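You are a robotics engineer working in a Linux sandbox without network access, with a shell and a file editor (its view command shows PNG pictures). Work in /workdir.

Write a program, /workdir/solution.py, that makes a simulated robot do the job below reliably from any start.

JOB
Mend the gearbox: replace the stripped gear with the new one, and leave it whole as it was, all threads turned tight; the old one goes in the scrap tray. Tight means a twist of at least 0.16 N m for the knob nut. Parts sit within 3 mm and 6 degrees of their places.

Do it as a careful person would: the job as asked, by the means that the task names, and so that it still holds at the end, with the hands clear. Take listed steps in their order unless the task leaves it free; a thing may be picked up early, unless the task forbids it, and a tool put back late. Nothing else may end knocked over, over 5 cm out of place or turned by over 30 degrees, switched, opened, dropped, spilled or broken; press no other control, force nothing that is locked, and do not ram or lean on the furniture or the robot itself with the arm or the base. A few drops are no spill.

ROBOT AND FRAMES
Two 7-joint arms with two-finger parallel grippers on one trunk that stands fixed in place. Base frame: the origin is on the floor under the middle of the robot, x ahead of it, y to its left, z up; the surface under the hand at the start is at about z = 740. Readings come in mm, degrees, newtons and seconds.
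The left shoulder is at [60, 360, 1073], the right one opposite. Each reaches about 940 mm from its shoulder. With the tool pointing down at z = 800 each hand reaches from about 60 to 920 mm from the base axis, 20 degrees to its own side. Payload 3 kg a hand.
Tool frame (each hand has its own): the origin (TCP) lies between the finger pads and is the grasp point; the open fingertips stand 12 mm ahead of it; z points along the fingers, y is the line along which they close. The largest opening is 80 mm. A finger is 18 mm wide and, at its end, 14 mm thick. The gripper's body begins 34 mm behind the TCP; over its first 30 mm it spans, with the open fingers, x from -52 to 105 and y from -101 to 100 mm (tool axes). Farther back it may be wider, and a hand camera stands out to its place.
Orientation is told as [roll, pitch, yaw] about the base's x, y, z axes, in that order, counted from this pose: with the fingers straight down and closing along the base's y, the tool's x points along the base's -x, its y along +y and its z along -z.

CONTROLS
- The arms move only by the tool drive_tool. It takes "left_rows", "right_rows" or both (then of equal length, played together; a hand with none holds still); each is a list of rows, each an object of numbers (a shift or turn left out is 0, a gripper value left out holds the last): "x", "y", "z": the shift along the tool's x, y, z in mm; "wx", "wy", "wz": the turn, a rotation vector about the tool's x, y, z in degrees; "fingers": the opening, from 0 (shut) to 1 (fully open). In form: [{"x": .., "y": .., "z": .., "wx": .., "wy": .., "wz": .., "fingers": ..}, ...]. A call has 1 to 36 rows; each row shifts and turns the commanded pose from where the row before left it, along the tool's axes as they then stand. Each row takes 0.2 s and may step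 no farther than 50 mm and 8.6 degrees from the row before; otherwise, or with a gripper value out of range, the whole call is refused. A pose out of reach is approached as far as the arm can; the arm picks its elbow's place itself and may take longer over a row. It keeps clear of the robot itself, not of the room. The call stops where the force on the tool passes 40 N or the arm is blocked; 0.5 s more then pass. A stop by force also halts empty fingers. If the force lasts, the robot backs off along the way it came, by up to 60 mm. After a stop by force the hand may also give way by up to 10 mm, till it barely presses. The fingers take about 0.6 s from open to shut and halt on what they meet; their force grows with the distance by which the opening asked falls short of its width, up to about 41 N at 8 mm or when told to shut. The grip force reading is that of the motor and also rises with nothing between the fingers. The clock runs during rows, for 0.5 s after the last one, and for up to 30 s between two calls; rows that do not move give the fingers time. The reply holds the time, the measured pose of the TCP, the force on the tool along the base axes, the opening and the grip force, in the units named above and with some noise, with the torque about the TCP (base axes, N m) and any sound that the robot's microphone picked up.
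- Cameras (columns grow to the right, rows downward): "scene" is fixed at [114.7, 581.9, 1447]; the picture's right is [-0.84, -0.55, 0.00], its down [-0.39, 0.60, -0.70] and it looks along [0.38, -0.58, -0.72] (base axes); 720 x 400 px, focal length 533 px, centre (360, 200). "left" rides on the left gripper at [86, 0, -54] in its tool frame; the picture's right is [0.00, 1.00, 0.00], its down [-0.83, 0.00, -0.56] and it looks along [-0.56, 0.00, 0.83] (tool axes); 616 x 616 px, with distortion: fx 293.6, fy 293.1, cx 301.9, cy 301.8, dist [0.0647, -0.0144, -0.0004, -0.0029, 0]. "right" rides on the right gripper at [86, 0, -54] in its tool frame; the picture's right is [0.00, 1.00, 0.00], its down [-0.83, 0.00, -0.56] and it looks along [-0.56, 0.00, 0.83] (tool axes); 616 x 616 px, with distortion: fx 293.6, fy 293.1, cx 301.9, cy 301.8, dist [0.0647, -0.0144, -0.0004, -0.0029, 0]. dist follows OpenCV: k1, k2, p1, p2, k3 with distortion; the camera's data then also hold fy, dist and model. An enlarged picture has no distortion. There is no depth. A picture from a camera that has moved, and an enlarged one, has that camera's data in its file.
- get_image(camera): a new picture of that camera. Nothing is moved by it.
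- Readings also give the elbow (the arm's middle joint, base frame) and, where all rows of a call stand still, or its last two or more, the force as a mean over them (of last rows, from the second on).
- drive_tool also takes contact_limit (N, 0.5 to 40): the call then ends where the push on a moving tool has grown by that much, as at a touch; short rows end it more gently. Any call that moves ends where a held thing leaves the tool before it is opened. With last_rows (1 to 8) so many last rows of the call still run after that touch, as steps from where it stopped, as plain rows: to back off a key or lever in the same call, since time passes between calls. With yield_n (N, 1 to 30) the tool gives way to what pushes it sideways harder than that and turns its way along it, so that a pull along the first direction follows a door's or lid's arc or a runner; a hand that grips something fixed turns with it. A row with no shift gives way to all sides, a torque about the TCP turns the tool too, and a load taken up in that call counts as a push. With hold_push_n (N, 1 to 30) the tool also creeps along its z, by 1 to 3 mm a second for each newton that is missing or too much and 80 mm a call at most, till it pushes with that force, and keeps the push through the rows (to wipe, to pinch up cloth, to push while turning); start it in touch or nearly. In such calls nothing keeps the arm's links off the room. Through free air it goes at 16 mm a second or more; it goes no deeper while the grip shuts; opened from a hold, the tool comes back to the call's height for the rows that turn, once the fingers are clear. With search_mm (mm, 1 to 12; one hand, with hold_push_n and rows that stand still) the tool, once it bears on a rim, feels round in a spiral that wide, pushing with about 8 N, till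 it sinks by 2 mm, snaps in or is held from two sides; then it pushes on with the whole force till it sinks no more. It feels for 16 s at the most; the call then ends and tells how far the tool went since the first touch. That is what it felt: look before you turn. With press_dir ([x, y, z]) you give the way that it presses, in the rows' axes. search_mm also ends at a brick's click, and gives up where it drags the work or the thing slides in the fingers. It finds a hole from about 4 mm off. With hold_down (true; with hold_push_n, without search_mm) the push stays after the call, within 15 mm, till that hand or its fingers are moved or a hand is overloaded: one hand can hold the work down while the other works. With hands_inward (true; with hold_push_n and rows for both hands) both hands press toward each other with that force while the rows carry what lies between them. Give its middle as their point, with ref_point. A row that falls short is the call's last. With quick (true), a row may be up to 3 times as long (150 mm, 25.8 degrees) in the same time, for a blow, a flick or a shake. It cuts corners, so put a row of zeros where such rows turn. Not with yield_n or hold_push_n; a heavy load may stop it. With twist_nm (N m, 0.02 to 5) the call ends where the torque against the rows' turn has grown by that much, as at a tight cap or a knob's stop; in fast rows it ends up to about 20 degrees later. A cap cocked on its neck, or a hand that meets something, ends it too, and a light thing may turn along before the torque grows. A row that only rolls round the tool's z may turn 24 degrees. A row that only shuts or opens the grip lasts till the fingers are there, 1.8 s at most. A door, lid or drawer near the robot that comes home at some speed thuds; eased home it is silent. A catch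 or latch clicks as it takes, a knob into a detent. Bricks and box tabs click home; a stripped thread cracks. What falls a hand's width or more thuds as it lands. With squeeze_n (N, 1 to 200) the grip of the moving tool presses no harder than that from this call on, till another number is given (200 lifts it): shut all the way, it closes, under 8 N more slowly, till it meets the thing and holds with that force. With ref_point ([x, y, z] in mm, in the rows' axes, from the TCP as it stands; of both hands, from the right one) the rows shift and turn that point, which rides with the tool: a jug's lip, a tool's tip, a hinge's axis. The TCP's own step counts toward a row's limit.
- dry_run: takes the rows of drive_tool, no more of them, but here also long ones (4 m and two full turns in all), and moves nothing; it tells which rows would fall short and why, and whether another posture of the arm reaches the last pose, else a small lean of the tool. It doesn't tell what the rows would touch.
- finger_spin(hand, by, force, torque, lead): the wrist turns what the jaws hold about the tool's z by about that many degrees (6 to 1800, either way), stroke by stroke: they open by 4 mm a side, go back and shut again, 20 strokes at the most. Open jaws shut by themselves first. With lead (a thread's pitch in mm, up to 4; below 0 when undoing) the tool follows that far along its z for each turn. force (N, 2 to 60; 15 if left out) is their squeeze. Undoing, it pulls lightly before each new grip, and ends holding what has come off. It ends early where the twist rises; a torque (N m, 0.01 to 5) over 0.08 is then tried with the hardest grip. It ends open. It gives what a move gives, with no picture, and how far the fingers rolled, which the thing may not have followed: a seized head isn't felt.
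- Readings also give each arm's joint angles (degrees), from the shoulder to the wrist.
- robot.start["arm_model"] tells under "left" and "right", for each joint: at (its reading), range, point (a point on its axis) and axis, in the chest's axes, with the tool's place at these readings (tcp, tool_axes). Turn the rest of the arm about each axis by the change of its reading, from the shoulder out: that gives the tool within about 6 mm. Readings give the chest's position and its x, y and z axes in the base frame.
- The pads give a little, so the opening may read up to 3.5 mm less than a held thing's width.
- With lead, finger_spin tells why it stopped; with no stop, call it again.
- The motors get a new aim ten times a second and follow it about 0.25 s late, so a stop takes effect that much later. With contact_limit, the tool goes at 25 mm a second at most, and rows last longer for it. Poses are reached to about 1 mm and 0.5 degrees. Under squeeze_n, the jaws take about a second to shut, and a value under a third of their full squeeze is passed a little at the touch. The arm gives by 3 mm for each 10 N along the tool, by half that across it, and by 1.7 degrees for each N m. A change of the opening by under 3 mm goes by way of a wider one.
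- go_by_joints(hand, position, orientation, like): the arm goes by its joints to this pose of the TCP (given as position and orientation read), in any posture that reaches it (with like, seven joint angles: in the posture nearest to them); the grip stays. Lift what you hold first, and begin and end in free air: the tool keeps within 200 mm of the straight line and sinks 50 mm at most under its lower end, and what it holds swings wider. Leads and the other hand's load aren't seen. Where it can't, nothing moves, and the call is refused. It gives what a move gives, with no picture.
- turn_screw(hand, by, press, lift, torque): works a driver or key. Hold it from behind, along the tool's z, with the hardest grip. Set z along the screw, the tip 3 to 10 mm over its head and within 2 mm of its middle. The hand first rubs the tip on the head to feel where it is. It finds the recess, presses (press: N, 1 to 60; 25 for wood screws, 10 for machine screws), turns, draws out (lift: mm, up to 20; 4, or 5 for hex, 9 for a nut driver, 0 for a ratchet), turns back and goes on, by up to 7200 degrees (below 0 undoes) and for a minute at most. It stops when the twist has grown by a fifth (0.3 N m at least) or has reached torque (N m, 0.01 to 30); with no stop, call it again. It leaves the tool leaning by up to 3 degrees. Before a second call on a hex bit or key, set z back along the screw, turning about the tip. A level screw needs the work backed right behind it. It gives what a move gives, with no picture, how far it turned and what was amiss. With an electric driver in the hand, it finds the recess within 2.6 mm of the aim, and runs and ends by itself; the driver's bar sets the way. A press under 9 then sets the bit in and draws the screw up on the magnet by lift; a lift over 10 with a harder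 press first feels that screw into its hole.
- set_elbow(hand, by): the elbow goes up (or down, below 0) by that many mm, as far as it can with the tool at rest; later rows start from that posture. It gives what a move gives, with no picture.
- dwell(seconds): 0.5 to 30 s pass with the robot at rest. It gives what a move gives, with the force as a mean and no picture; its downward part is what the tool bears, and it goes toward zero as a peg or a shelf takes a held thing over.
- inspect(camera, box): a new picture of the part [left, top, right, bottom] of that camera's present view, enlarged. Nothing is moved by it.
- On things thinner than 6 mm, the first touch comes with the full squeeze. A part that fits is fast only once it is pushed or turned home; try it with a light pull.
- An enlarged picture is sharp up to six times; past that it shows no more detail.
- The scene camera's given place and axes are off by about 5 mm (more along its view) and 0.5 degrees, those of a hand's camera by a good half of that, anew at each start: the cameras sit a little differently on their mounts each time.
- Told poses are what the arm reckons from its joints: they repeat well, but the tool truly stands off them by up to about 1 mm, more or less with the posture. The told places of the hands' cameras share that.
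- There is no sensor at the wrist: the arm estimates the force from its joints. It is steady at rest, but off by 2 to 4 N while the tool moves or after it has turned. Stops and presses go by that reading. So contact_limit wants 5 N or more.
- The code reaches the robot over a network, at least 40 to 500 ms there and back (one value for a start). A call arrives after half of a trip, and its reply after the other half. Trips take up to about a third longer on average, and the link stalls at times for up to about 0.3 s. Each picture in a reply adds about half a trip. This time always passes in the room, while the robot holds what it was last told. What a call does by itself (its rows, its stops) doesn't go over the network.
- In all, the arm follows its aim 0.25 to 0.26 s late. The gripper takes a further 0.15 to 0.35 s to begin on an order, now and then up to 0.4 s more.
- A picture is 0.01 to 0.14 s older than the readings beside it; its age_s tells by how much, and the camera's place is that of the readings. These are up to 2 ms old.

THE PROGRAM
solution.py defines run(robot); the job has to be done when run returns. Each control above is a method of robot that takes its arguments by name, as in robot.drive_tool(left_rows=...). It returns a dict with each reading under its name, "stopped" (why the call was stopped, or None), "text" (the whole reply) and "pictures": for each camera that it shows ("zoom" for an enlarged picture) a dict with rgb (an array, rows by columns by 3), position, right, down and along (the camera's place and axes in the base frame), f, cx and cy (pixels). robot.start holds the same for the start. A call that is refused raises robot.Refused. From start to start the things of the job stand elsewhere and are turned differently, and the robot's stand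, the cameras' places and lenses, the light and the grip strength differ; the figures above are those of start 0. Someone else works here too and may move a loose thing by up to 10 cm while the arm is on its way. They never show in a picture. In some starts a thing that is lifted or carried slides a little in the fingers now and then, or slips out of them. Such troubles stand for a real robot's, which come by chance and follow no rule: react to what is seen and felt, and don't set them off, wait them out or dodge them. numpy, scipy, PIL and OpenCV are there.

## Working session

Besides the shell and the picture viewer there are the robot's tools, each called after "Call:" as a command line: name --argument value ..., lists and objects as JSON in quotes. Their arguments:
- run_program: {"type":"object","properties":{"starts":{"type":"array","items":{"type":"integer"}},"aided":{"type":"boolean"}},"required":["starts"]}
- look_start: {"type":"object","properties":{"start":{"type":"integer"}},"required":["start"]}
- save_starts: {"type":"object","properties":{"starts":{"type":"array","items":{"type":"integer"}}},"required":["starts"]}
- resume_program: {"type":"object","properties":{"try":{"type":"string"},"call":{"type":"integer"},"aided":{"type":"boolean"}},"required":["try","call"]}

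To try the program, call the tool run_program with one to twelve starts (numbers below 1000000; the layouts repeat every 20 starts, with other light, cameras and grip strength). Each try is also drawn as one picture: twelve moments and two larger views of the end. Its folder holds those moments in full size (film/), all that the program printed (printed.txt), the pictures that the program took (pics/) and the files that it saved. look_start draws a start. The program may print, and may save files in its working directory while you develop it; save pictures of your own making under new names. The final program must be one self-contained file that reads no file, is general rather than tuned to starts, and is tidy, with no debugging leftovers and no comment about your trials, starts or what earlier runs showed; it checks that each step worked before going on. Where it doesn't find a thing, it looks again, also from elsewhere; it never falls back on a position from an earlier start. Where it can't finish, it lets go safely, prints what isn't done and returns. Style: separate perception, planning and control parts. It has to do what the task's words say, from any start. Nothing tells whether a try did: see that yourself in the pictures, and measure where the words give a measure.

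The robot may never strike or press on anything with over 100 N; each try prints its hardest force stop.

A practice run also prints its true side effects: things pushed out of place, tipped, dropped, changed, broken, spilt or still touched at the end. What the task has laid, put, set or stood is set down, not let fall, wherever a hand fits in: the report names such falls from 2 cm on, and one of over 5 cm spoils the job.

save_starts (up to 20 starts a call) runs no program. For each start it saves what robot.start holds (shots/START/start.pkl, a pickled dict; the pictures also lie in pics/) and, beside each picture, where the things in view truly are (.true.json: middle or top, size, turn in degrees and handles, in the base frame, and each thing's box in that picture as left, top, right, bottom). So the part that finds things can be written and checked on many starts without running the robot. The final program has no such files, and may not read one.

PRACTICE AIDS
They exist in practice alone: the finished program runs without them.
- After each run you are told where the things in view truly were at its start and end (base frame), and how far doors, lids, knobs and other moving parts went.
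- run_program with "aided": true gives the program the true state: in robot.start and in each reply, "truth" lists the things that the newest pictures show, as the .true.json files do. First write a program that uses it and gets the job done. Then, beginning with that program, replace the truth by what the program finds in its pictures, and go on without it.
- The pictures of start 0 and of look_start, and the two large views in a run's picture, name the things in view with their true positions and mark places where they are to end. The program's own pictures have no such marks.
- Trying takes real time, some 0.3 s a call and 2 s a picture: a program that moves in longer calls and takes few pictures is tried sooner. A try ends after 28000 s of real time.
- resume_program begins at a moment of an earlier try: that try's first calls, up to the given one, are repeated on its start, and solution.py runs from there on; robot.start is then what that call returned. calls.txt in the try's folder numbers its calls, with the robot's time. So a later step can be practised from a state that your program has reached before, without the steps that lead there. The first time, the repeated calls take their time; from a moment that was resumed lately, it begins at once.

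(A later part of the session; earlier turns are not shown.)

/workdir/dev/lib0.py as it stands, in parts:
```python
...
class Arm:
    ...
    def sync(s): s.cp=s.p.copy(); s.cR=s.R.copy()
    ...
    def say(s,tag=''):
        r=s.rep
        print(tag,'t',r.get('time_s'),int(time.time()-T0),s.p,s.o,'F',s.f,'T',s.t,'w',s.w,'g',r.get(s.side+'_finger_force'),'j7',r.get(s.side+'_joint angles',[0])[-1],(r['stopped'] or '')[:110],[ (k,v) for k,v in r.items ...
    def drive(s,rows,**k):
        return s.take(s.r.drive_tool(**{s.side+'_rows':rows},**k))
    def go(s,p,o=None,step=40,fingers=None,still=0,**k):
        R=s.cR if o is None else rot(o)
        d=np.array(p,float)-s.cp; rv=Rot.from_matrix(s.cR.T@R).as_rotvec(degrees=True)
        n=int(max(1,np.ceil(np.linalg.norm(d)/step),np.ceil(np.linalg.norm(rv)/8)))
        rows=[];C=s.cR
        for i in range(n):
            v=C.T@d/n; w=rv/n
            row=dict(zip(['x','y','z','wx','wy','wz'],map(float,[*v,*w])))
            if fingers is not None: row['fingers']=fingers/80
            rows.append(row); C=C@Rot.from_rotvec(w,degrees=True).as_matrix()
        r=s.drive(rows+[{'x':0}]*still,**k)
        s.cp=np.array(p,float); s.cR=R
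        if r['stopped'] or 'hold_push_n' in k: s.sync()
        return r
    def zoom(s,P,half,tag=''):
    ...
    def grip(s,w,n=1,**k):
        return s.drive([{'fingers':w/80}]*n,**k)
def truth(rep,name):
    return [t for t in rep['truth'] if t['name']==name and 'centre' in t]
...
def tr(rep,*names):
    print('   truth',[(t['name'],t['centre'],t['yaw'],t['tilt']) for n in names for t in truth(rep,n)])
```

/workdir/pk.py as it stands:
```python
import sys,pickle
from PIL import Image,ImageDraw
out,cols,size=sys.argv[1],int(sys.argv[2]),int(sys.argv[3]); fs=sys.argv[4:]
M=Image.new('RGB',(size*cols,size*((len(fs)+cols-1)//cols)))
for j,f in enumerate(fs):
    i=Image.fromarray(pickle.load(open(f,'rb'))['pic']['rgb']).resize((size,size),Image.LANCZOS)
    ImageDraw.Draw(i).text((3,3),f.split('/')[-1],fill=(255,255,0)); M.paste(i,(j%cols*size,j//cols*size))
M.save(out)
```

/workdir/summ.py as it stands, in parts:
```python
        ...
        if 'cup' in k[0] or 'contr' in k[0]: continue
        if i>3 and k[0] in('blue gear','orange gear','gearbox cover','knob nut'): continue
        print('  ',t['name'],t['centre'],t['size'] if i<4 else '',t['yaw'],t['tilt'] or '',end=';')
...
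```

```bash
cd /workdir; f() { sed -e "s/\[('stops so far.*//" -e 's/; the commanded pose now.*//' -e 's/  */ /g' -e 's/\[\]$//' -e 's/stopped in row/SR/' -e 's/(left hand): the force on the tool//' -e "s/'knob nut'/N/g" -e 's/\.0\([],]\)/\1/g' $1; }; f runs/005_start0/printed.txt | sed -n 2,32p | cut -c1-170; echo; f runs/005_start13/printed.txt | sed -n '30,200p' | grep -v '^tw' | cut -c1-230 | head -64
```

```text
pre t 8.1 9 [463.1 179.8 879.2] [ 0. 0. 139.1] F [ 2.9 -2. -0.8] T [ 0.31 0.18 -0.25] w 44.9 g 0.0 j7 -194.9 
at t 10.3 11 [463.2 180. 830.1] [ 0. -0.1 139.6] F [ 1. -0.2 0.5] T [ 0.29 0.09 -0.15] w 44.9 g 0.0 j7 -187.7 
 str t 14.1 26 [463.4 180. 831.2] [ 0. -0.1 79.7] F [-3. 3.9 2.4] T [-0.17 -0.2 0.05] w 25.4 g 30.4 j7 94.8 
 str t 22.4 52 [463. 179.3 832.8] [ 0.1 -0.2 79.7] F [-2. -2.3 2.3] T [-0.1 -0.3 0.1] w 23.8 g 15.3 j7 95.8 
 str t 30.0 72 [463.2 180. 833.4] [-0.2 0. 79.9] F [-1.8 -2.4 4.1] T [ 0.13 -0.19 0.07] w 25.4 g 20.2 j7 96.0 
 str t 37.6 90 [463.2 180.2 834.7] [-0.2 0. 79.8] F [-0.8 -1.5 -1.4] T [ 0. -0.19 0.1 ] w 25.4 g 20.4 j7 96.3 
 str t 46.0 113 [463.2 180.3 835.7] [ 0.1 -0.1 79.6] F [-0.5 -1.3 0.9] T [-0.12 -0.15 0.01] w 23.8 g 12.8 j7 96.8 
 str t 54.1 133 [463.1 180.2 838.3] [-0.1 -0.2 79.8] F [-1.4 -0.9 4.8] T [ 0.13 -0.13 0.15] w 25.4 g 20.7 j7 97.6 
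 str t 61.8 149 [462.9 180. 838.7] [-0.1 -0.2 79.8] F [-2.6 -2.4 3.3] T [ 0.22 -0.3 0.1 ] w 25.0 g 19.8 j7 98.1 
 truth [(N, [463, 180, 830], -153, 0), (N, [463, 20, 824], -90, 0)]
 str t 69.8 166 [463.1 180.3 840. ] [-0.1 0. 79.8] F [-2. -2.3 3.7] T [ 0.28 -0.38 0.2 ] w 23.8 g 12.3 j7 97.9 
pull t 70.8 168 [463. 180.3 843.4] [-0.1 -0.1 79.6] F [-2. -1.1 3.1] T [ 0.28 -0.45 0.14] w 23.8 g 12.3 j7 98.2 
 truth [(N, [463, 181, 834], 147, 0), (N, [463, 20, 824], -90, 0)]
down t 79.7 188 [313.3 239.9 838.5] [ -0.4 0.1 -90.1] F [ 0.4 1.1 -1.9] T [-0.09 0.06 -0.02] w 23.8 g 12.2 j7 -31.2 
pre t 89.6 198 [463. 20.4 960.4] [ 0. 0. 130.2] F [ 0. -0.4 -1.8] T [0.1 0.05 0.14] w 44.9 g 0.0 j7 -192.1 
at t 91.0 200 [463.5 20.3 910.3] [ 0.1 -0.1 130.2] F [ 0. -1. -1.] T [-0.01 0.08 -0.01] w 44.9 g 0.1 j7 -196.4 
 str t 94.9 204 [462.4 19.5 911.3] [ 0. -0.2 70.5] F [-1.5 -0.4 0.5] T [-0.09 -0.12 0.2 ] w 17.9 g 0.0 j7 78.9 
 str t 102.3 212 [462.5 20.3 913.3] [ 0.2 -0.1 70.8] F [-2.6 -0.8 0.5] T [ 0.01 -0.3 0.22] w 20.7 g 0.1 j7 79.6 
 str t 109.7 221 [463.1 20. 914.6] [ 0.1 -0.2 70.8] F [-1.5 -1.5 1.1] T [0.05 0.03 0.29] w 20.7 g 0.1 j7 80.4 
 str t 117.0 229 [462.9 20.3 915.9] [-0.1 -0.1 70.7] F [-1.3 -0.1 0.4] T [-0.09 -0.05 0.16] w 20.7 g 0.0 j7 80.4 
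 str t 124.6 237 [463. 20.5 917.2] [-0.1 0.1 70.6] F [-1.6 -0.4 0.9] T [-0.06 -0.04 0.17] w 20.7 g 0.0 j7 80.8 
 str t 132.2 243 [463.1 20.6 918.5] [ 0.2 -0.1 70.7] F [-3.4 -0.3 1.8] T [-0.19 -0.28 0.18] w 20.7 g 0.1 j7 81.7 
 str t 139.6 251 [462.6 20.5 919.4] [ 0. 0.1 70.6] F [-1.6 -1. 2.2] T [ 0.05 -0.06 0.19] w 20.7 g 0.1 j7 81.9 
 truth [(N, [313, 240, 758], -23, 0), (N, [463, 20, 824], -90, 0)]
 str t 147.2 260 [462.8 20. 920.8] [ 0. 0.1 70.7] F [-2.7 -1.6 2.2] T [ 0.11 -0.12 0.21] w 20.7 g 0.1 j7 83.2 
pull t 148.2 262 [462.5 20.1 923.3] [ 0.1 0.2 70.1] F [-3.1 -2.2 2.4] T [ 0.19 -0.3 0.23] w 20.7 g 0.0 j7 82.9 
 truth [(N, [313, 240, 758], -23, 0), (N, [463, 20, 824], -90, 0)]
down t 155.9 273 [352.3 -38.7 762.4] [ 0. 0.2 -90.5] F [-0.5 -1.1 -1.1] T [-0.03 -0.04 -0.01] w 20.7 g 0.1 j7 -60.2 SR 6  changed by as much as was asked
lift t 164.7 291 [462.8 99.9 849.2] [ -0.1 0. -90.2] F [ 0.3 -1.4 -6. ] T [ 0.11 -0.15 -0.1 ] w 34.7 g 26.7 j7 -72.9 
down t 201.5 352 [ 478.1 -133.9 766.2] [ -0.2 -0.1 -89.9] F [ 0.7 -0.1 0.6] T [0.03 0.16 0.21] w 0.0 g 26.0 j7 -77.7 SR 7  changed by as much as was asked
grip t 220.8 386 [401.4 325.4 763.4] [ 0. 0.2 -90.3] F [-0.8 -3.3 -0.8] T [ 0.33 -0.04 0.08] w 42.1 g 20.0 j7 -143.3 

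pull t 155.0 393 [512.5 20.3 844.6] [-0.2 0. 64.3] F [-0.2 0.9 7.2] T [1.01 0.88 0.2 ] w 23.8 g 11.7 j7 95.5 
 truth [(N, [363, 240, 758], -23, 0), (N, [512, 20, 834], 86, 0)]
 str t 164.4 414 [512.6 20. 843. ] [-0.1 -0.2 64.8] F [ 0.4 -0.1 4.9] T [1.07 1.01 0.24] w 25.2 g 17.1 j7 95.9 
pull t 165.4 418 [512.3 20.2 846.2] [-0.1 -0.2 64.5] F [0.1 0.1 4.7] T [1.1 0.93 0.2 ] w 25.2 g 16.9 j7 95.8 
 truth [(N, [363, 240, 758], -23, 0), (N, [512, 20, 835], 26, 0)]
down t 172.4 433 [401.9 -39.3 769.5] [ -0.2 0.1 -90.2] F [-0.2 0.2 0.1] T [-0.05 0.06 0. ] w 24.5 g 14.8 j7 -29.0 SR 2  changed by as much as was asked
lift t 181.7 447 [513.2 99.5 849.1] [ 0. -0.2 -90.1] F [-0.2 -0.6 -0.9] T [ 0.14 -0.1 0.07] w 34.7 g 28.7 j7 -54.9 
down t 217.4 501 [ 529.7 -134.9 767.6] [ 0. -0.1 -89.8] F [-0.3 -0.8 0.5] T [ 0.05 -0.12 0.06] w 42.3 g 16.5 j7 -32.7 SR 7  changed by as much as was asked
grip t 240.0 531 [516.3 350.3 762.5] [ 0.1 0. -90.2] F [-1.1 0.8 0.8] T [-0.13 -0.15 0. ] w 0.0 g 8.2 j7 -85.5 
above t 245.1 538 [513. 94.9 826.9] [ 0.1 0. -90.2] F [-0.8 -0.2 2.1] T [-0.11 -0.26 -0.02] w 0.0 g 8.2 j7 -53.8 
 truth [('new gear', [448, 289, 759], 124, 0), ('blue gear', [513, 124, 789], -91, 0), ('new gear', [448, 289, 759], 124, 0)]
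ins t 246.9 541 [513.2 95.3 822.3] [ 0.1 0. -90.2] F [-1. 0.5 1.6] T [0.02 0.02 0.01] w 0.0 g 8.3 j7 -53.6 SR 5  changed by as much as was asked
 truth [('new gear', [448, 289, 759], 124, 0), ('blue gear', [513, 124, 789], -91, 0), ('new gear', [448, 289, 759], 124, 0)]
search t 251.9 555 [511.5 98.3 822.1] [ -0.1 0. -90.3] F [0.1 2. 1.8] T [-0.07 0.22 -0.03] w 0.0 g 0.1 j7 -54.1 SR 3  passed its limit at 40 N (the readings are from after the [('the left tool went since the first touch', [-1.8, 3
 truth [('new gear', [448, 289, 759], 124, 0), ('blue gear', [514, 124, 789], -91, 0), ('new gear', [448, 289, 759], 124, 0)]
wiggle t 255.9 566 [512. 98.1 822.4] [ 0.1 0. -90.4] F [-1.1 3.2 4.7] T [-0.24 0.06 0.19] w 0.2 g 0.4 j7 -53.9 
 truth [('new gear', [448, 289, 759], 124, 0), ('blue gear', [514, 124, 789], -91, 0), ('new gear', [448, 289, 759], 124, 0)]
 truth [('new gear', [448, 289, 759], 124, 0)]
above t 273.7 598 [512.4 63.5 837.4] [ 0.2 0. -89.9] F [-0.2 1.4 -1. ] T [-0.06 0.17 0. ] w 46.4 g 16.6 j7 -48.1 
 truth [('orange gear', [513, 64, 837], -91, 0), ('blue gear', [514, 124, 789], -91, 0), ('new gear', [448, 289, 759], 124, 0)]
ins t 277.2 608 [513.6 63.8 811.9] [ 0.2 -0.1 -89.9] F [-0.1 1. 4.4] T [-0.03 -0.01 -0.04] w 46.4 g 16.2 j7 -46.7 
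 truth [('orange gear', [514, 64, 812], -91, 0), ('blue gear', [514, 124, 789], -91, 0), ('new gear', [448, 289, 759], 124, 0)]
 truth [('orange gear', [514, 64, 812], -91, 0)]
 truth [('gearbox cover', [399, 100, 764], -90, 0)]
above t 290.6 639 [512.9 99.9 840.1] [ 0.2 0. -89.9] F [ 0.8 -1. -0.3] T [ 0.17 -0.07 -0.08] w 34.7 g 29.0 j7 -51.0 
 truth [('gearbox cover', [513, 99, 832], -90, 0), ('blue gear', [514, 124, 789], -91, 0), ('new gear', [448, 289, 759], 124, 0)]
ins t 293.9 647 [513.9 99.9 822.1] [ 0.2 0. -89.9] F [-0.2 -1.3 -0.2] T [0. 0.14 0.07] w 34.7 g 28.5 j7 -49.9 SR 11  changed by as much as was asked
 truth [('gearbox cover', [514, 99, 814], -90, 0), ('blue gear', [514, 124, 789], -91, 0), ('new gear', [448, 289, 759], 124, 0)]
 truth [('gearbox cover', [514, 99, 813], -90, 0)]
above t 310.2 680 [513.1 180.4 841.2] [ 0.3 -0.3 135.4] F [-2. -0.6 0.3] T [-0.19 -0.19 0.11] w 23.8 g 11.8 j7 -182.6 
on stud t 312.3 686 [512.5 180.7 835.8] [ 0.2 -0.3 135.4] F [ 0.7 -0.2 -0.1] T [ 0.03 -0.01 -0.02] w 23.8 g 14.4 j7 -181.7 SR 7  changed by as much as was asked
 truth [(N, [513, 180, 830], -157, 0), (N, [402, -39, 758], -119, 0)]
first t 314.0 694 [513.7 181. 837. ] [ 0.1 -0.2 81.4] F [2.6 1.9 3.7] T [0.18 0.28 0.08] w 23.8 g 14.3 j7 -210.0 
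 truth [(N, [513, 180, 830], 149, 0), (N, [402, -39, 758], -119, 0)]
pull t 315.2 701 [513.1 180.9 837. ] [ 0.1 -0.1 81.2] F [ 4. -0.1 -2.3] T [0.39 0.08 0.1 ] w 23.8 g 14.4 j7 -208.9 
back t 316.3 704 [513.1 180.9 836.9] [ 0.1 -0.1 81.2] F [2.9 2.6 3.6] T [0.4 0.15 0.08] w 23.8 g 14.3 j7 -208.9 
 truth [(N, [513, 180, 830], 148, 0), (N, [402, -39, 758], -119, 0)]
 str t 325.2 723 [513. 180.7 834.5] [ 0.1 0.1 81.1] F [ 0.8 1. -1.3] T [-0.58 -0.74 -0.16] w 25.2 g 17.1 j7 -209.0 
 str t 332.9 741 [512.7 179.8 833. ] [ 0. 0.3 81.4] F [ 0.6 -1.7 -1.3] T [-0.57 -0.55 -0.26] w 25.3 g 17.5 j7 -208.5 
 str t 340.3 763 [512.7 179.9 831.9] [ 0. 0. 81.] F [-0.3 -0.7 -2.6] T [-0.55 -0.58 -0.08] w 23.8 g 12.1 j7 -208.7 
 str t 347.9 781 [512.7 179.6 830.3] [-0.1 0.1 80.9] F [ 1.3 -3. -0.8] T [-0.52 -0.6 -0.17] w 25.3 g 17.9 j7 -208.8 
 str t 355.8 803 [512.6 179.8 828.8] [ 0.1 -0.1 81.4] F [-1.5 -2.9 -3.9] T [-0.52 -0.74 -0.18] w 25.3 g 17.4 j7 -208.2 
 str t 363.3 833 [512.5 180.2 828.5] [ 0. 0.1 81. ] F [-0.9 0.3 1.7] T [-0.69 -0.55 -0.19] w 23.8 g 14.7 j7 -208.6 
 truth [(N, [513, 180, 825], 149, 0), (N, [402, -39, 758], -119, 0)]
spin t 407.8 966 [512.9 180.6 829. ] [ 0. 0. -172.5] F [-0.6 -0.8 -4.7] T [-0.9 -0.76 -0.28] w 39.6 g 0.0 j7 -110.9 the twist at the wrist rose to the torque asked for 
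14.8, 149.7, -9.3, 64.9, -11.4]
right_elbow: [-56.9, -374.9, 1378]
chest position: [-0.1, -0.1, 1073.2]
chest axes: [[1, 0, 0], [0, 1, 0], [0, 0, 1]]
stops so far: 3, the hardest at 40 N
fingers rolled: 358.0
strokes: 5
stopped: the twist at the wrist rose to the torque asked for
 truth [(N, [513, 180, 824], 165, 0), (N, [402, -39, 758], -119, 0)]
base t 411.9 975 [513.4 180.4 828.7] [ -0.2 -0.1 -61.8] F [-1.5 0.2 -4.2] T [-0.63 -0.51 -0.16] w 25.3 g 29.6 j7 -11.9 
open t 417.8 994 [513.5 180.6 828.6] [ -0.1 0. -64.7] F [ 0. 0.8 -4.4] T [-0.59 -0.5 -0.15] w 45.2 g 0.1 j7 -14.4 
above t 430.8 1015 [513. 19.8 841.5] [ -0.1 0.2 100.8] F [ 0.5 -0.4 -3.9] T [-0.71 -0.53 -0.11] w 24.5 g 16.7 j7 -181.4 
on stud t 433.1 1022 [513.1 20.2 836. ] [ -0.2 0.1 100.8] F [-0.6 0.6 0.3] T [-0.03 -0.2 -0.05] w 24.1 g 16.1 j7 -181.2 SR 9  changed by as much as was asked
 truth [(N, [513, 180, 824], 164, 0), (N, [513, 20, 830], 75, 0)]
first t 434.5 1026 [513. 20.1 835.9] [-0.1 0.1 70.3] F [-2.1 1.6 4.3] T [ 0.18 0.01 -0.03] w 23.8 g 15.7 j7 -210.2 
 truth [(N, [513, 180, 824], 164, 0), (N, [513, 20, 830], 47, 0)]
pull t 435.7 1030 [513.3 20.2 835.9] [-0.2 0. 70.5] F [-1.3 0.1 -0.2] T [ 0.19 -0.13 -0.04] w 23.8 g 15.2 j7 -208.8 
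back t 436.7 1032 [513.3 20.2 835.9] [-0.2 0. 70.5] F [-2.3 1. 4.2] T [ 0.18 -0.15 -0.03] w 23.8 g 15.8 j7 -208.8 
 truth [(N, [513, 180, 824], 164, 0), (N, [513, 20, 830], 48, 0)]
```

```bash
cd /workdir; cat > f.sh <<'E'
sed -e "s/\[('stops so far', '\([0-9]*\).*/S\1/" -e 's/; the commanded pose now.*//' -e 's/  */ /g' -e 's/\[\]$//' -e 's/stopped in row/SR/' -e 's/(left hand): the force on the tool//' -e "s/'knob nut'/N/g" -e 's/\.0\([],]\)/\1/g' $1
E
sh f.sh runs/005_start13/printed.txt | sed -n '17,24p' | cut -c1-200; echo; sh f.sh runs/005_start4/printed.txt | sed -n '17,22p' | cut -c1-200; echo;  sh f.sh runs/005_start13/printed.txt | tail -36 | grep -v '^tw' | grep -E '^( str|spin|base|strokes|fing)'| cut -c1-200;sh f.sh runs/005_start13/printed.txt | grep ^tw | head -6
python3 - <<'E'
import pickle,glob
for f in sorted(glob.glob('runs/005_start13/v*.pkl')):
    d=pickle.load(open(f,'rb'))
    if 'new' in f or 'bareside2' in f: print(f,d['p'],[t['centre'] for t in d['truth'] if t['name']=='new gear'])
E
cd runs/005_start13; python3 ../../pk.py ../../pics/a.png 4 460 v*_bare.pkl v*_shaft.pkl v*bareside.pkl v*bareside2.pkl ../005_start0/v*_newtop.pkl ../005_start0/v*_new.pkl ../005_start0/v*_newheld.pkl $(ls v*onstud.pkl | head -1)
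```

```text
at t 86.4 196 [512. 19.4 829.9] [ -0.1 -0.1 124.2] F [-2.4 -1.1 0.5] T [ 0. -0.33 -0.08] w 44.9 g 0.2 j7 -173.7 
 str t 90.2 211 [512.6 20.1 830.7] [ 0. 0. 64.6] F [ 1.8 -0.1 2.1] T [0.93 1.1 0.24] w 24.8 g 28.0 j7 93.8 
 str t 97.8 233 [512.9 20. 832. ] [ 0. 0. 64.6] F [ 0. -0.7 6. ] T [0.99 0.89 0.21] w 25.3 g 19.7 j7 93.9 
 str t 105.7 256 [512.9 19.9 833.4] [-0.1 -0.1 64.7] F [-0.6 0.6 5.9] T [0.96 0.69 0.24] w 23.8 g 13.7 j7 95.2 
 str t 113.1 275 [513. 20.3 834.7] [ 0.4 -0.1 64.7] F [-0.4 2.2 6.6] T [0.92 0.88 0.3 ] w 25.3 g 16.8 j7 95.3 
 str t 120.9 298 [513.1 20. 835.9] [ 0.2 -0.1 64.3] F [0.8 0.8 5.4] T [0.93 1.03 0.22] w 25.3 g 17.2 j7 95.1 
 str t 128.5 321 [513.2 21.3 836.9] [ 0. -0.1 64.8] F [0.4 3.3 5.4] T [0.95 0.79 0.32] w 23.8 g 12.0 j7 95.5 
 str t 136.1 342 [512.6 20.6 838.3] [ 0. -0.2 64.8] F [0.7 2.8 5.6] T [0.88 0.65 0.22] w 25.2 g 17.3 j7 95.9 

at t 87.5 192 [462.6 69.6 831. ] [ 0.3 -0.1 176.7] F [ 0.1 -0.4 1.6] T [0.3 0.09 0.06] w 45.0 g 0.0 j7 -195.0 
 str t 91.5 211 [462.6 69.9 832.1] [ -0.1 0.2 117.2] F [ 4.5 6.5 -9.9] T [-0.56 -0.43 -1.39] w 25.2 g 40.0 j7 104.0 
 str t 99.1 235 [463. 68.4 833.4] [ 0. 0.4 117.1] F [ 3.5 2.7 -10.9] T [-0.93 -0.27 -1.38] w 23.7 g 19.7 j7 103.9 
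 str t 107.2 259 [462.7 69.8 834.7] [ 0.1 0.3 117.1] F [-1.1 4.4 -6.7] T [-0.66 -0.42 -1.24] w 24.9 g 23.4 j7 103.8 
 str t 115.1 280 [462.2 69.8 835.7] [ -0.1 0.2 117.2] F [ 2.7 8.7 -11.3] T [-1.09 -0.12 -1.14] w 25.2 g 23.4 j7 104.0 
 str t 123.0 301 [462.2 69.7 837.1] [ 0. 0.2 116.9] F [ 0.7 7.1 -11.2] T [-1.02 -0.47 -1.19] w 23.7 g 16.0 j7 103.7 

 str t 445.8 1049 [512.9 19.7 833.1] [ 0. 0.2 70.5] F [-2. -1. -3.7] T [-0.63 -0.52 -0.13] w 25.3 g 17.7 j7 -208.8 S3
 str t 453.7 1063 [512.8 19.7 832.1] [-0.1 0.2 70.3] F [-1.7 -1.2 0.7] T [-0.55 -0.62 -0.04] w 25.3 g 17.6 j7 -208.9 S3
 str t 461.3 1079 [513.1 20.1 830.6] [-0.3 0. 70.5] F [ 0.7 -0.5 -4.5] T [-0.53 -0.23 -0.23] w 23.8 g 14.3 j7 -208.5 S3
 str t 469.0 1094 [513. 20. 829.3] [-0.2 0.1 70.5] F [ 1.4 -2.3 0.4] T [-0.35 -0.26 -0.02] w 25.2 g 17.9 j7 -208.5 S3
 str t 477.1 1114 [513.9 20.6 828.2] [-0.1 0. 70.6] F [-0.1 1.5 2. ] T [-0.41 -0.44 -0.18] w 25.2 g 17.5 j7 -208.5 S3
 str t 485.2 1150 [513. 20.6 828.1] [ 0. 0. 70.4] F [-1.6 2.1 5.2] T [-0.5 -0.33 -0.15] w 23.8 g 14.2 j7 -208.7 S3
spin t 526.5 1282 [512.8 20.5 828.7] [ 0. 0.4 163.3] F [-0.6 -3.7 -5.3] T [-0.55 -0.78 -0.25] w 40.6 g 0.0 j7 -123.5 the twist at the wrist rose to the torque asked for S4
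fingers rolled: 347.0
strokes: 4
base t 530.7 1293 [512.7 20.2 828.6] [ 0. -0.3 -73.2] F [ 1.8 -2.9 -2.1] T [-0.35 -0.32 -0.05] w 24.7 g 29.0 j7 -11.4 S4
tw t 412.7 978 [513.6 180.5 828.6] [ 0. -0.2 -62. ] F [ 0.2 0.2 -4.4] T [-0.54 -0.56 0.03] w 25.3 g 29.1 j7 -11.9 S3
tw t 413.5 981 [513.6 180.5 828.6] [ 0. -0.1 -62.1] F [ 0. 0.6 -4.4] T [-0.59 -0.5 0.07] w 25.3 g 28.5 j7 -12.0 S3
tw t 414.3 983 [513.6 180.5 828.6] [ 0. -0.2 -62.9] F [ 0.3 0.3 -4.5] T [-0.59 -0.49 0.09] w 25.3 g 28.8 j7 -12.8 S3
tw t 415.1 986 [513.6 180.5 828.6] [ -0.1 -0.1 -63.1] F [-0.5 0.6 -4.2] T [-0.63 -0.47 0.03] w 25.3 g 28.6 j7 -13.0 S3
tw t 416.0 989 [513.5 180.6 828.6] [ 0. -0.1 -63.8] F [-0.2 0.6 -4.4] T [-0.63 -0.56 0.08] w 25.3 g 29.3 j7 -13.6 S3
tw t 416.8 992 [513.5 180.6 828.6] [ -0.1 0. -64.1] F [-0.1 0.2 -4.5] T [-0.58 -0.53 0.07] w 25.2 g 28.9 j7 -13.9 S3
runs/005_start13/v13_bareside2.pkl [459.3 100.3 814. ] [[516.0, 350.0, 759.0]]
runs/005_start13/v14_newtop.pkl [516.9 290.2 858. ] [[516.0, 350.0, 759.0]]
runs/005_start13/v15_new.pkl [516.1 350.3 808.7] [[448.0, 289.0, 759.0]]
runs/005_start13/v16_newheld.pkl [516.3 350.4 858.6] [[448.0, 289.0, 759.0]]
```

View /workdir/pics/a.png

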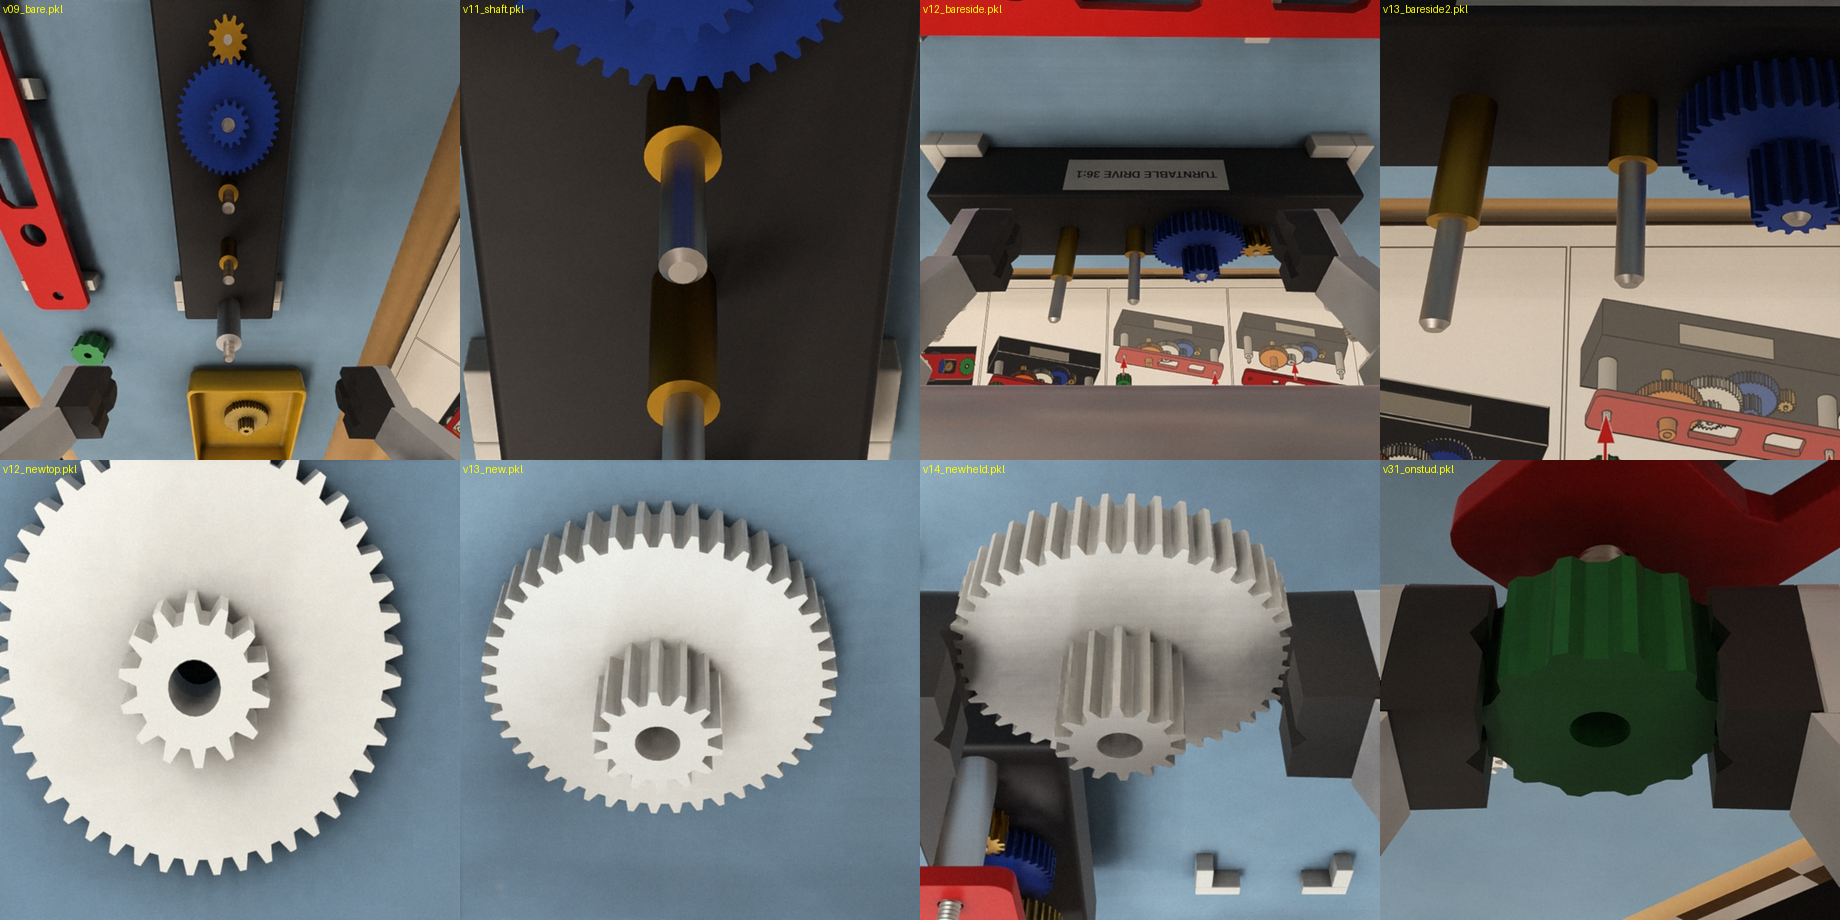

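```bash
cd /workdir; sh f.sh runs/005_start13/printed.txt | tail -32 | grep truth | cut -c1-120;  sh f.sh runs/005_start4/printed.txt | sed -n '2,6p;12,16p' | cut -c1-200; sed -n '200,206p' runs/005_start13/calls.txt; grep -n spin runs/005_start13/calls.txt; ls runs/005_start13/film; cat > dev/kin.py <<'E'
import numpy as np,pickle
from scipy.spatial.transform import Rotation as Rot
S=pickle.load(open('/workdir/shots/0/start.pkl','rb'));M=S['arm_model']['left']
def fk(q):
    R=np.eye(3);t=np.zeros(3);pts=[];ax=[]
    for a,p,q0,qq in zip(M['axis'],M['point'],M['at'],q):
        a=np.array(a);p=np.array(p);pts.append(R@p+t);ax.append(R@a)
        r=Rot.from_rotvec(a/np.linalg.norm(a)*np.radians(qq-q0)).as_matrix()
        t=R@(p-r@p)+t;R=R@r
    return R@M['tcp']+t+[0,0,1073],R@np.array(M['tool_axes']).T,np.array(pts)+[0,0,1073],np.array(ax)
E
```

```text
 truth [(N, [513, 180, 824], 164, 0), (N, [513, 20, 825], 48, 0)]
 truth [(N, [513, 180, 824], 164, 0), (N, [513, 20, 824], 50, 0)]
 truth [(N, [513, 180, 824], 164, 0), (N, [513, 20, 824], 36, 0), ('gearbox cover', [512, 100, 813], -90, 0), ('new gear
pre t 7.8 9 [462.9 229.9 880.1] [ 0. 0.1 146.6] F [ 1.5 -2.4 5.6] T [0.46 0.33 0.77] w 45.0 g 0.0 j7 -195.4 
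at t 9.2 10 [462.9 230.3 830.3] [ -0.1 0.1 147.1] F [ 0.9 -1.7 6. ] T [0.58 0.42 0.78] w 45.0 g 0.0 j7 -191.1 
 str t 14.0 31 [462.8 230.5 831. ] [ 0.1 -0.2 87. ] F [ 0.6 2.2 -3. ] T [-0.42 -0.16 -0.57] w 23.4 g 40.0 j7 95.0 
 str t 22.5 53 [463. 229.4 832. ] [ 0. -0.2 87. ] F [ 1. 3.7 -4. ] T [-0.62 -0.03 -0.53] w 24.9 g 27.5 j7 94.6 
 str t 29.9 73 [463.2 229.8 833.5] [-0.1 0. 87.2] F [ 1.2 1.3 -2.1] T [-0.22 0.13 -0.58] w 25.2 g 23.8 j7 95.9 
 str t 67.3 161 [463.5 230.2 840. ] [ 0. -0.3 87.2] F [-1.7 3.4 -3.6] T [-0.43 -0.28 -0.59] w 24.9 g 24.4 j7 99.1 
pull t 68.3 164 [463.4 230.1 843.4] [ 0. -0.3 87. ] F [-0.5 3.1 -3.6] T [-0.65 -0.27 -0.64] w 24.9 g 23.8 j7 99.5 
 truth [(N, [463, 230, 834], 140, 0), (N, [463, 70, 824], -90, 0)]
down t 78.3 182 [312.3 289.7 766.9] [ 0.1 -0.1 -89.8] F [ 0.5 -0.2 0.3] T [ 0.1 0.14 -0.14] w 24.9 g 24.6 j7 -133.8 SR 3  changed by as much as was asked
pre t 86.1 191 [462.5 70.3 880.4] [ 0.3 -0.1 176.4] F [-0.1 0.7 0.7] T [0.13 0.11 0.17] w 45.0 g 0.0 j7 -193.5 
200 407.9 s inspect
201 409.7 s drive_tool
202 410.9 s drive_tool
203 411.9 s drive_tool
204 412.7 s drive_tool
205 413.5 s drive_tool
206 414.3 s drive_tool
199:199 407.8 s finger_spin
243:243 526.5 s finger_spin
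00_0s.png
01_30s.png
02_53s.png
03_82s.png
04_113s.png
05_144s.png
06_174s.png
07_217s.png
08_270s.png
09_336s.png
10_430s.png
11_546s.png
```

View /workdir/runs/005_start4/film.png

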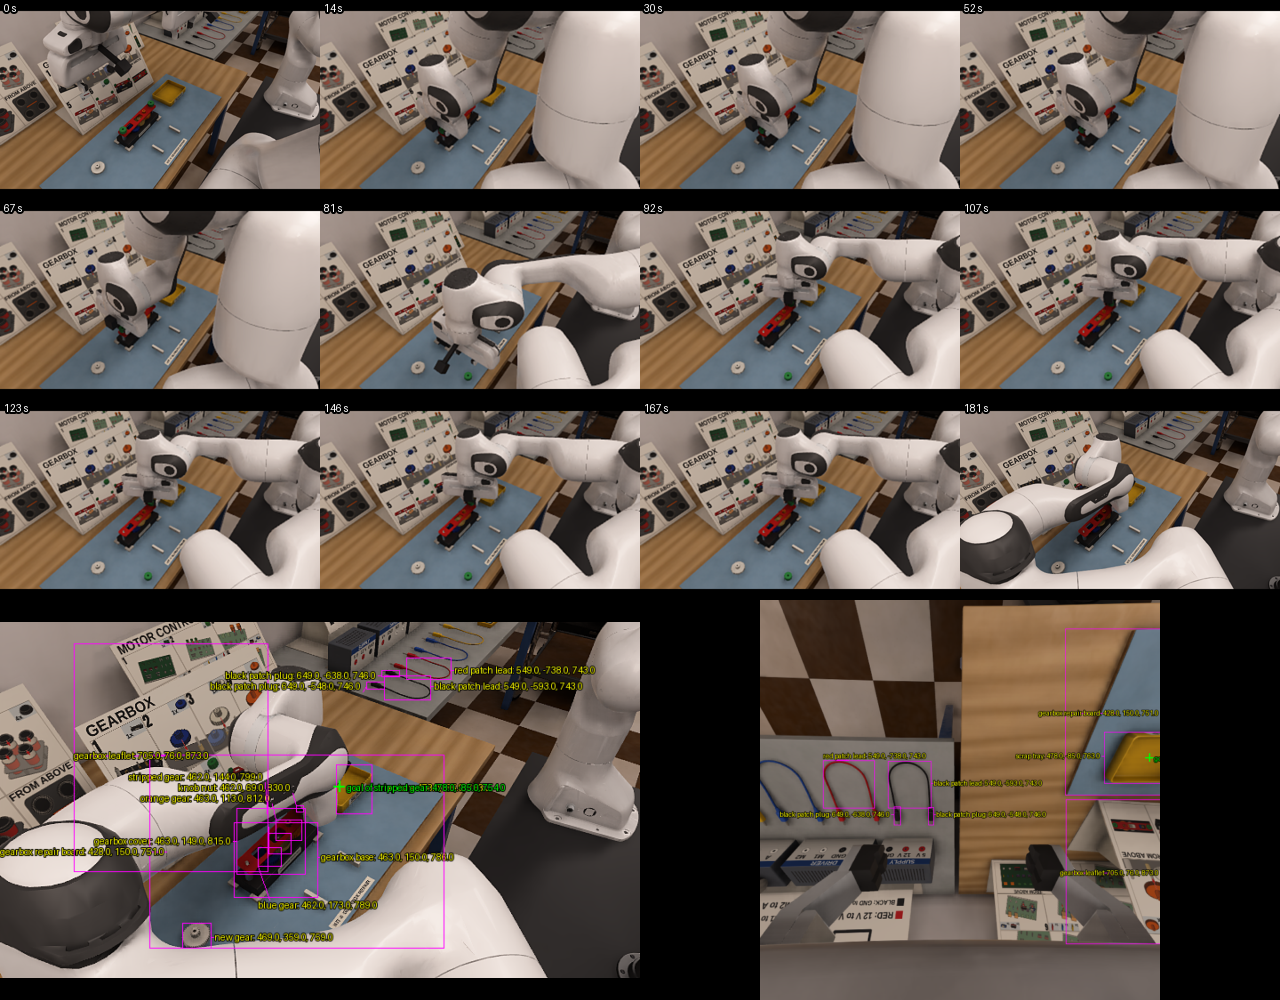

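```bash
cd /workdir; awk '$2>228 && $2<240' runs/005_start13/calls.txt | tr '\n' ';'; python3 - <<'E'
s=open('dev/lib0.py').read()
s=s.replace("if r['stopped'] or 'hold_push_n' in k: s.sync()","if r['stopped'] or 'hold_push_n' in k or np.linalg.norm(s.p-s.cp)>4: s.sync()\n        elif not k and s.p[2]>845: s.cp+=.3*(s.p-s.cp); s.cR=s.cR@Rot.from_rotvec(.3*Rot.from_matrix(s.cR.T@s.R).as_rotvec()).as_matrix()")
s+="""
import builtins
LOG=open('log.txt','w')
def print(*a): builtins.print(*a,file=LOG,flush=True)
def turn(L,deg):
    n=int(np.ceil(abs(deg)/23.9)) or 1
    L.drive([{'wz':deg/n}]*n); L.cR=L.cR@Rot.from_rotvec([0,0,deg],degrees=True).as_matrix()
def fine(L,p,o):
    L.go(p,o)
    for i in range(4):
        e=np.array(p)-L.p
        if np.linalg.norm(e[:2])<.3: break
        L.go(L.cp+e*[.7,.7,0])
"""
open('dev/lib0.py','w').write(s)
E
cat dev/lib0.py - > solution.py <<'E'
def run(robot):
    L=Arm(robot,'left'); gx,gy=513,100; Y=[0,0,-90]
    new=[448,289.3]
    L.go([*L.p[:2],860],Y); L.go([*new,860],fingers=60); L.go([*new,800]); r=L.zoom([*new,760],30,'new'); tr(r,'new gear','gearbox base')
    new=truth(r,'new gear')[0]['centre'][:2]
    L.go([*new,800]); L.go([*new,763.5],step=20); L.grip(0,squeeze_n=200); L.say('grip')
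    L.go([*new,860]); L.zoom(L.p-[0,0,6],32,'newheld'); L.go([gx,gy-5,860],Y)
    def trial(name,x,y,yaw,seat,above,wig=True,out=True):
        fine(L,[x,y,above],[0,0,yaw]); L.say(f'above {x} {y} {yaw}')
        L.go([*L.cp[:2],seat-3],step=2,contact_limit=6); L.say('  ins'); tr(L.zoom(L.p-[0,0,10],40 if 'cover' not in name else 100,'ins'),name,'blue gear' if name=='new gear' else 'new gear')
        if wig and seat+1.5<L.p[2]<seat+11:
            r=L.drive([{'wz':2}]*3+[{'wz':-2}]*6+[{'wz':2}]*3,hold_push_n=4); L.sync(); L.say('  wiggle'); tr(L.zoom(L.p-[0,0,10],35,'wig'),name,'blue gear','new gear')
        if out: L.go([*L.cp[:2],above+3],step=6)
    for dx,dy,yaw in [(0,0,-90),(0,0,-87),(0,0,-84),(1.2,0,-90),(0,1.2,-90),(0,-2,-90),(0,0,-81.5)]:
        trial('new gear',gx+dx,gy-5+dy,yaw,803.5,827,out=yaw!=-81.5)
    L.grip(62); L.go([gx,gy-5,865],Y); tr(L.zoom([gx,gy-5,800],40,'after'),'new gear')
    op=[gx-140,gy+220]
    L.go([*op,860]); r=L.zoom([*op,760],30,'or'); op=truth(r,'orange gear')[0]['centre'][:2]
    L.go([*op,860]);L.go([*op,763.5],step=25); L.grip(0); L.go([*op,860]); L.zoom(L.p-[0,0,4],34,'orangeheld'); L.go([gx,gy-36,860])
    for dx,dy,yaw in [(0,0,-90),(0,0,-87.5),(0,0,-85),(0,0,-81.5)]:
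        trial('orange gear',gx+dx,gy-36+dy,yaw,813.5,838,out=yaw!=-81.5)
    L.grip(65); L.go([gx,gy-36,865],Y); tr(L.zoom([gx,gy-25,800],45,'after'),'new gear','orange gear')
    L.go([gx-115,gy,860]); r=L.zoom([gx-115,gy,760],90,'cov'); c=truth(r,'gearbox cover')[0]; tr(r,'gearbox cover')
    L.go([*c['centre'][:2],860],[0,0,c['yaw']]); L.go([*c['centre'][:2],773],step=25); L.grip(0); L.go([*c['centre'][:2],850]); L.zoom(L.p+[0,40,-10],300,'coverheld'); L.go([gx,gy,850],Y)
    for dx,dy,yaw in [(1.5,0,-90),(0,-1.5,-90),(0,0,-88.8),(-2.5,0,-90),(0,0,-90.01)]:
        trial('gearbox cover',gx+dx,gy+dy,yaw,822,840,wig=False,out=yaw!=-90.01)
    L.grip(60); L.go([gx,gy,865],Y); tr(L.zoom([gx,gy+20,816],100,'after'),'gearbox cover')
    pk=[363,240]
    L.go([*pk,865],Y,fingers=45); L.go([*pk,800]); r=L.zoom([*pk,760],22,'nutb')
    L.go([*pk,765],[0,0,-83],step=25); L.grip(0); L.say('nut'); L.go([*pk,865]); L.zoom(L.p-[0,0,5],22,'nutheld'); L.go([gx,gy+80,865]); turn(L,-90)
    fine(L,[gx+1,gy+80,842],None); L.say('above'); L.go([*L.cp[:2],830],step=1,contact_limit=5); L.say('on stud'); tr(L.zoom(L.p-[0,0,5],25,'onstud'),'knob nut')
    L.drive([{'wz':15}]*12,hold_push_n=4); L.sync(); L.say('first'); tr(L.zoom(L.p-[0,0,5],25,'first'),'knob nut')
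    L.grip(36); turn(L,-180); tr(L.zoom(L.p-[0,0,5],25,'rel'),'knob nut')
    L.go([gx,gy+80,836],[0,0,7])
    for i in range(10):
        L.drive([{'fingers':0}]+[{'wz':22.5,'z':.5/8}]*8+[{'fingers':36/80}]+[{'wz':-22.5}]*8); L.say('s'); 
    print(L.rep['left_joint angles'])
    tr(L.zoom(L.p-[0,0,5],25,'rel'),'knob nut'); L.sync()
    L.drive([{'fingers':0}]+[{'wz':20}]*7+[{'fingers':36/80}]+[{'wz':-21.43}]*7); 
    L.drive([{'x':0}]*6); L.say('free'); L.grip(0); L.drive([{'x':0}]*6); L.say('base')
    for i in range(20):
        L.drive([{'wz':4}]*2+[{'x':0}]*6); L.say('tw')
        if i%2: tr(L.zoom(L.p-[0,0,5],25,'tw'),'knob nut')
    L.grip(45); L.drive([{'x':0}]*6); L.say('open')
E
```

```text
109 228.9 s drive_tool;110 231.9 s drive_tool;111 232.1 s inspect;112 233.1 s drive_tool;113 235.6 s drive_tool;114 235.7 s inspect;115 237.0 s drive_tool;
```

Call:
resume_program --try "005_start13" --call 113 --aided true

```text
start 13: the program ran to its end; ended at 469 s after 207 calls; force stops 1, the hardest at 40 N; side effects: none; picture: runs/006_start13/film.png
truly, at the start (base frame, mm): blue gear middle [513.0, 124.0, 789.0], turned -90.0 degrees; new gear middle [516.0, 350.0, 759.0], turned 123.0 degrees; orange gear middle [513.0, 64.0, 812.0], turned -90.0 degrees; gearbox cover middle [513.0, 100.0, 813.0], turned -90.0 degrees; knob nut middle [513.0, 180.0, 824.0], turned -90.0 degrees; knob nut middle [513.0, 20.0, 824.0], turned -90.0 degrees; stripped gear middle [513.0, 95.0, 799.0], turned -90.0 degrees; scrap tray top [528.0, -135.0, 754.0], turned -90.0 degrees; scrap tray middle [528.0, -135.0, 763.0], turned -90.0 degrees; gearbox leaflet middle [759.0, 68.0, 873.0], turned -90.0 degrees; gearbox base middle [513.0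, 100.0, 786.0], turned -90.0 degrees; gearbox repair board middle [478.0, 100.0, 751.0], turned -90.0 degrees; cup leaflet middle [982.0, 410.0, 873.0], turned -90.0 degrees; controller leaflet middle [982.0, -205.0, 873.0], turned -90.0 degrees
truly, at the end (base frame, mm): blue gear middle [513.0, 124.0, 789.0], turned -75.0 degrees; new gear middle [581.0, 55.0, 761.0], turned -119.0 degrees; orange gear middle [513.0, 64.0, 812.0], turned -83.0 degrees; gearbox cover middle [513.0, 99.0, 813.0], turned -90.0 degrees; knob nut middle [513.0, 180.0, 826.0], turned -32.0 degrees; knob nut middle [402.0, -39.0, 758.0], turned -119.0 degrees; stripped gear middle [530.0, -136.0, 763.0], turned -91.0 degrees; scrap tray top [528.0, -135.0, 754.0], turned -90.0 degrees; gearbox base middle [513.0, 100.0, 786.0], turned -90.0 degrees; gearbox repair board middle [478.0, 100.0, 751.0], turned -90.0 degrees; gearbox leaflet middle [759.0, 68.0, 873.0], turned -90.0 degrees; scrap tray middle [528.0, -135.0, 763.0], turned -90.0 degrees; black patch lead middle [599.0, -643.0, 743.0]
```

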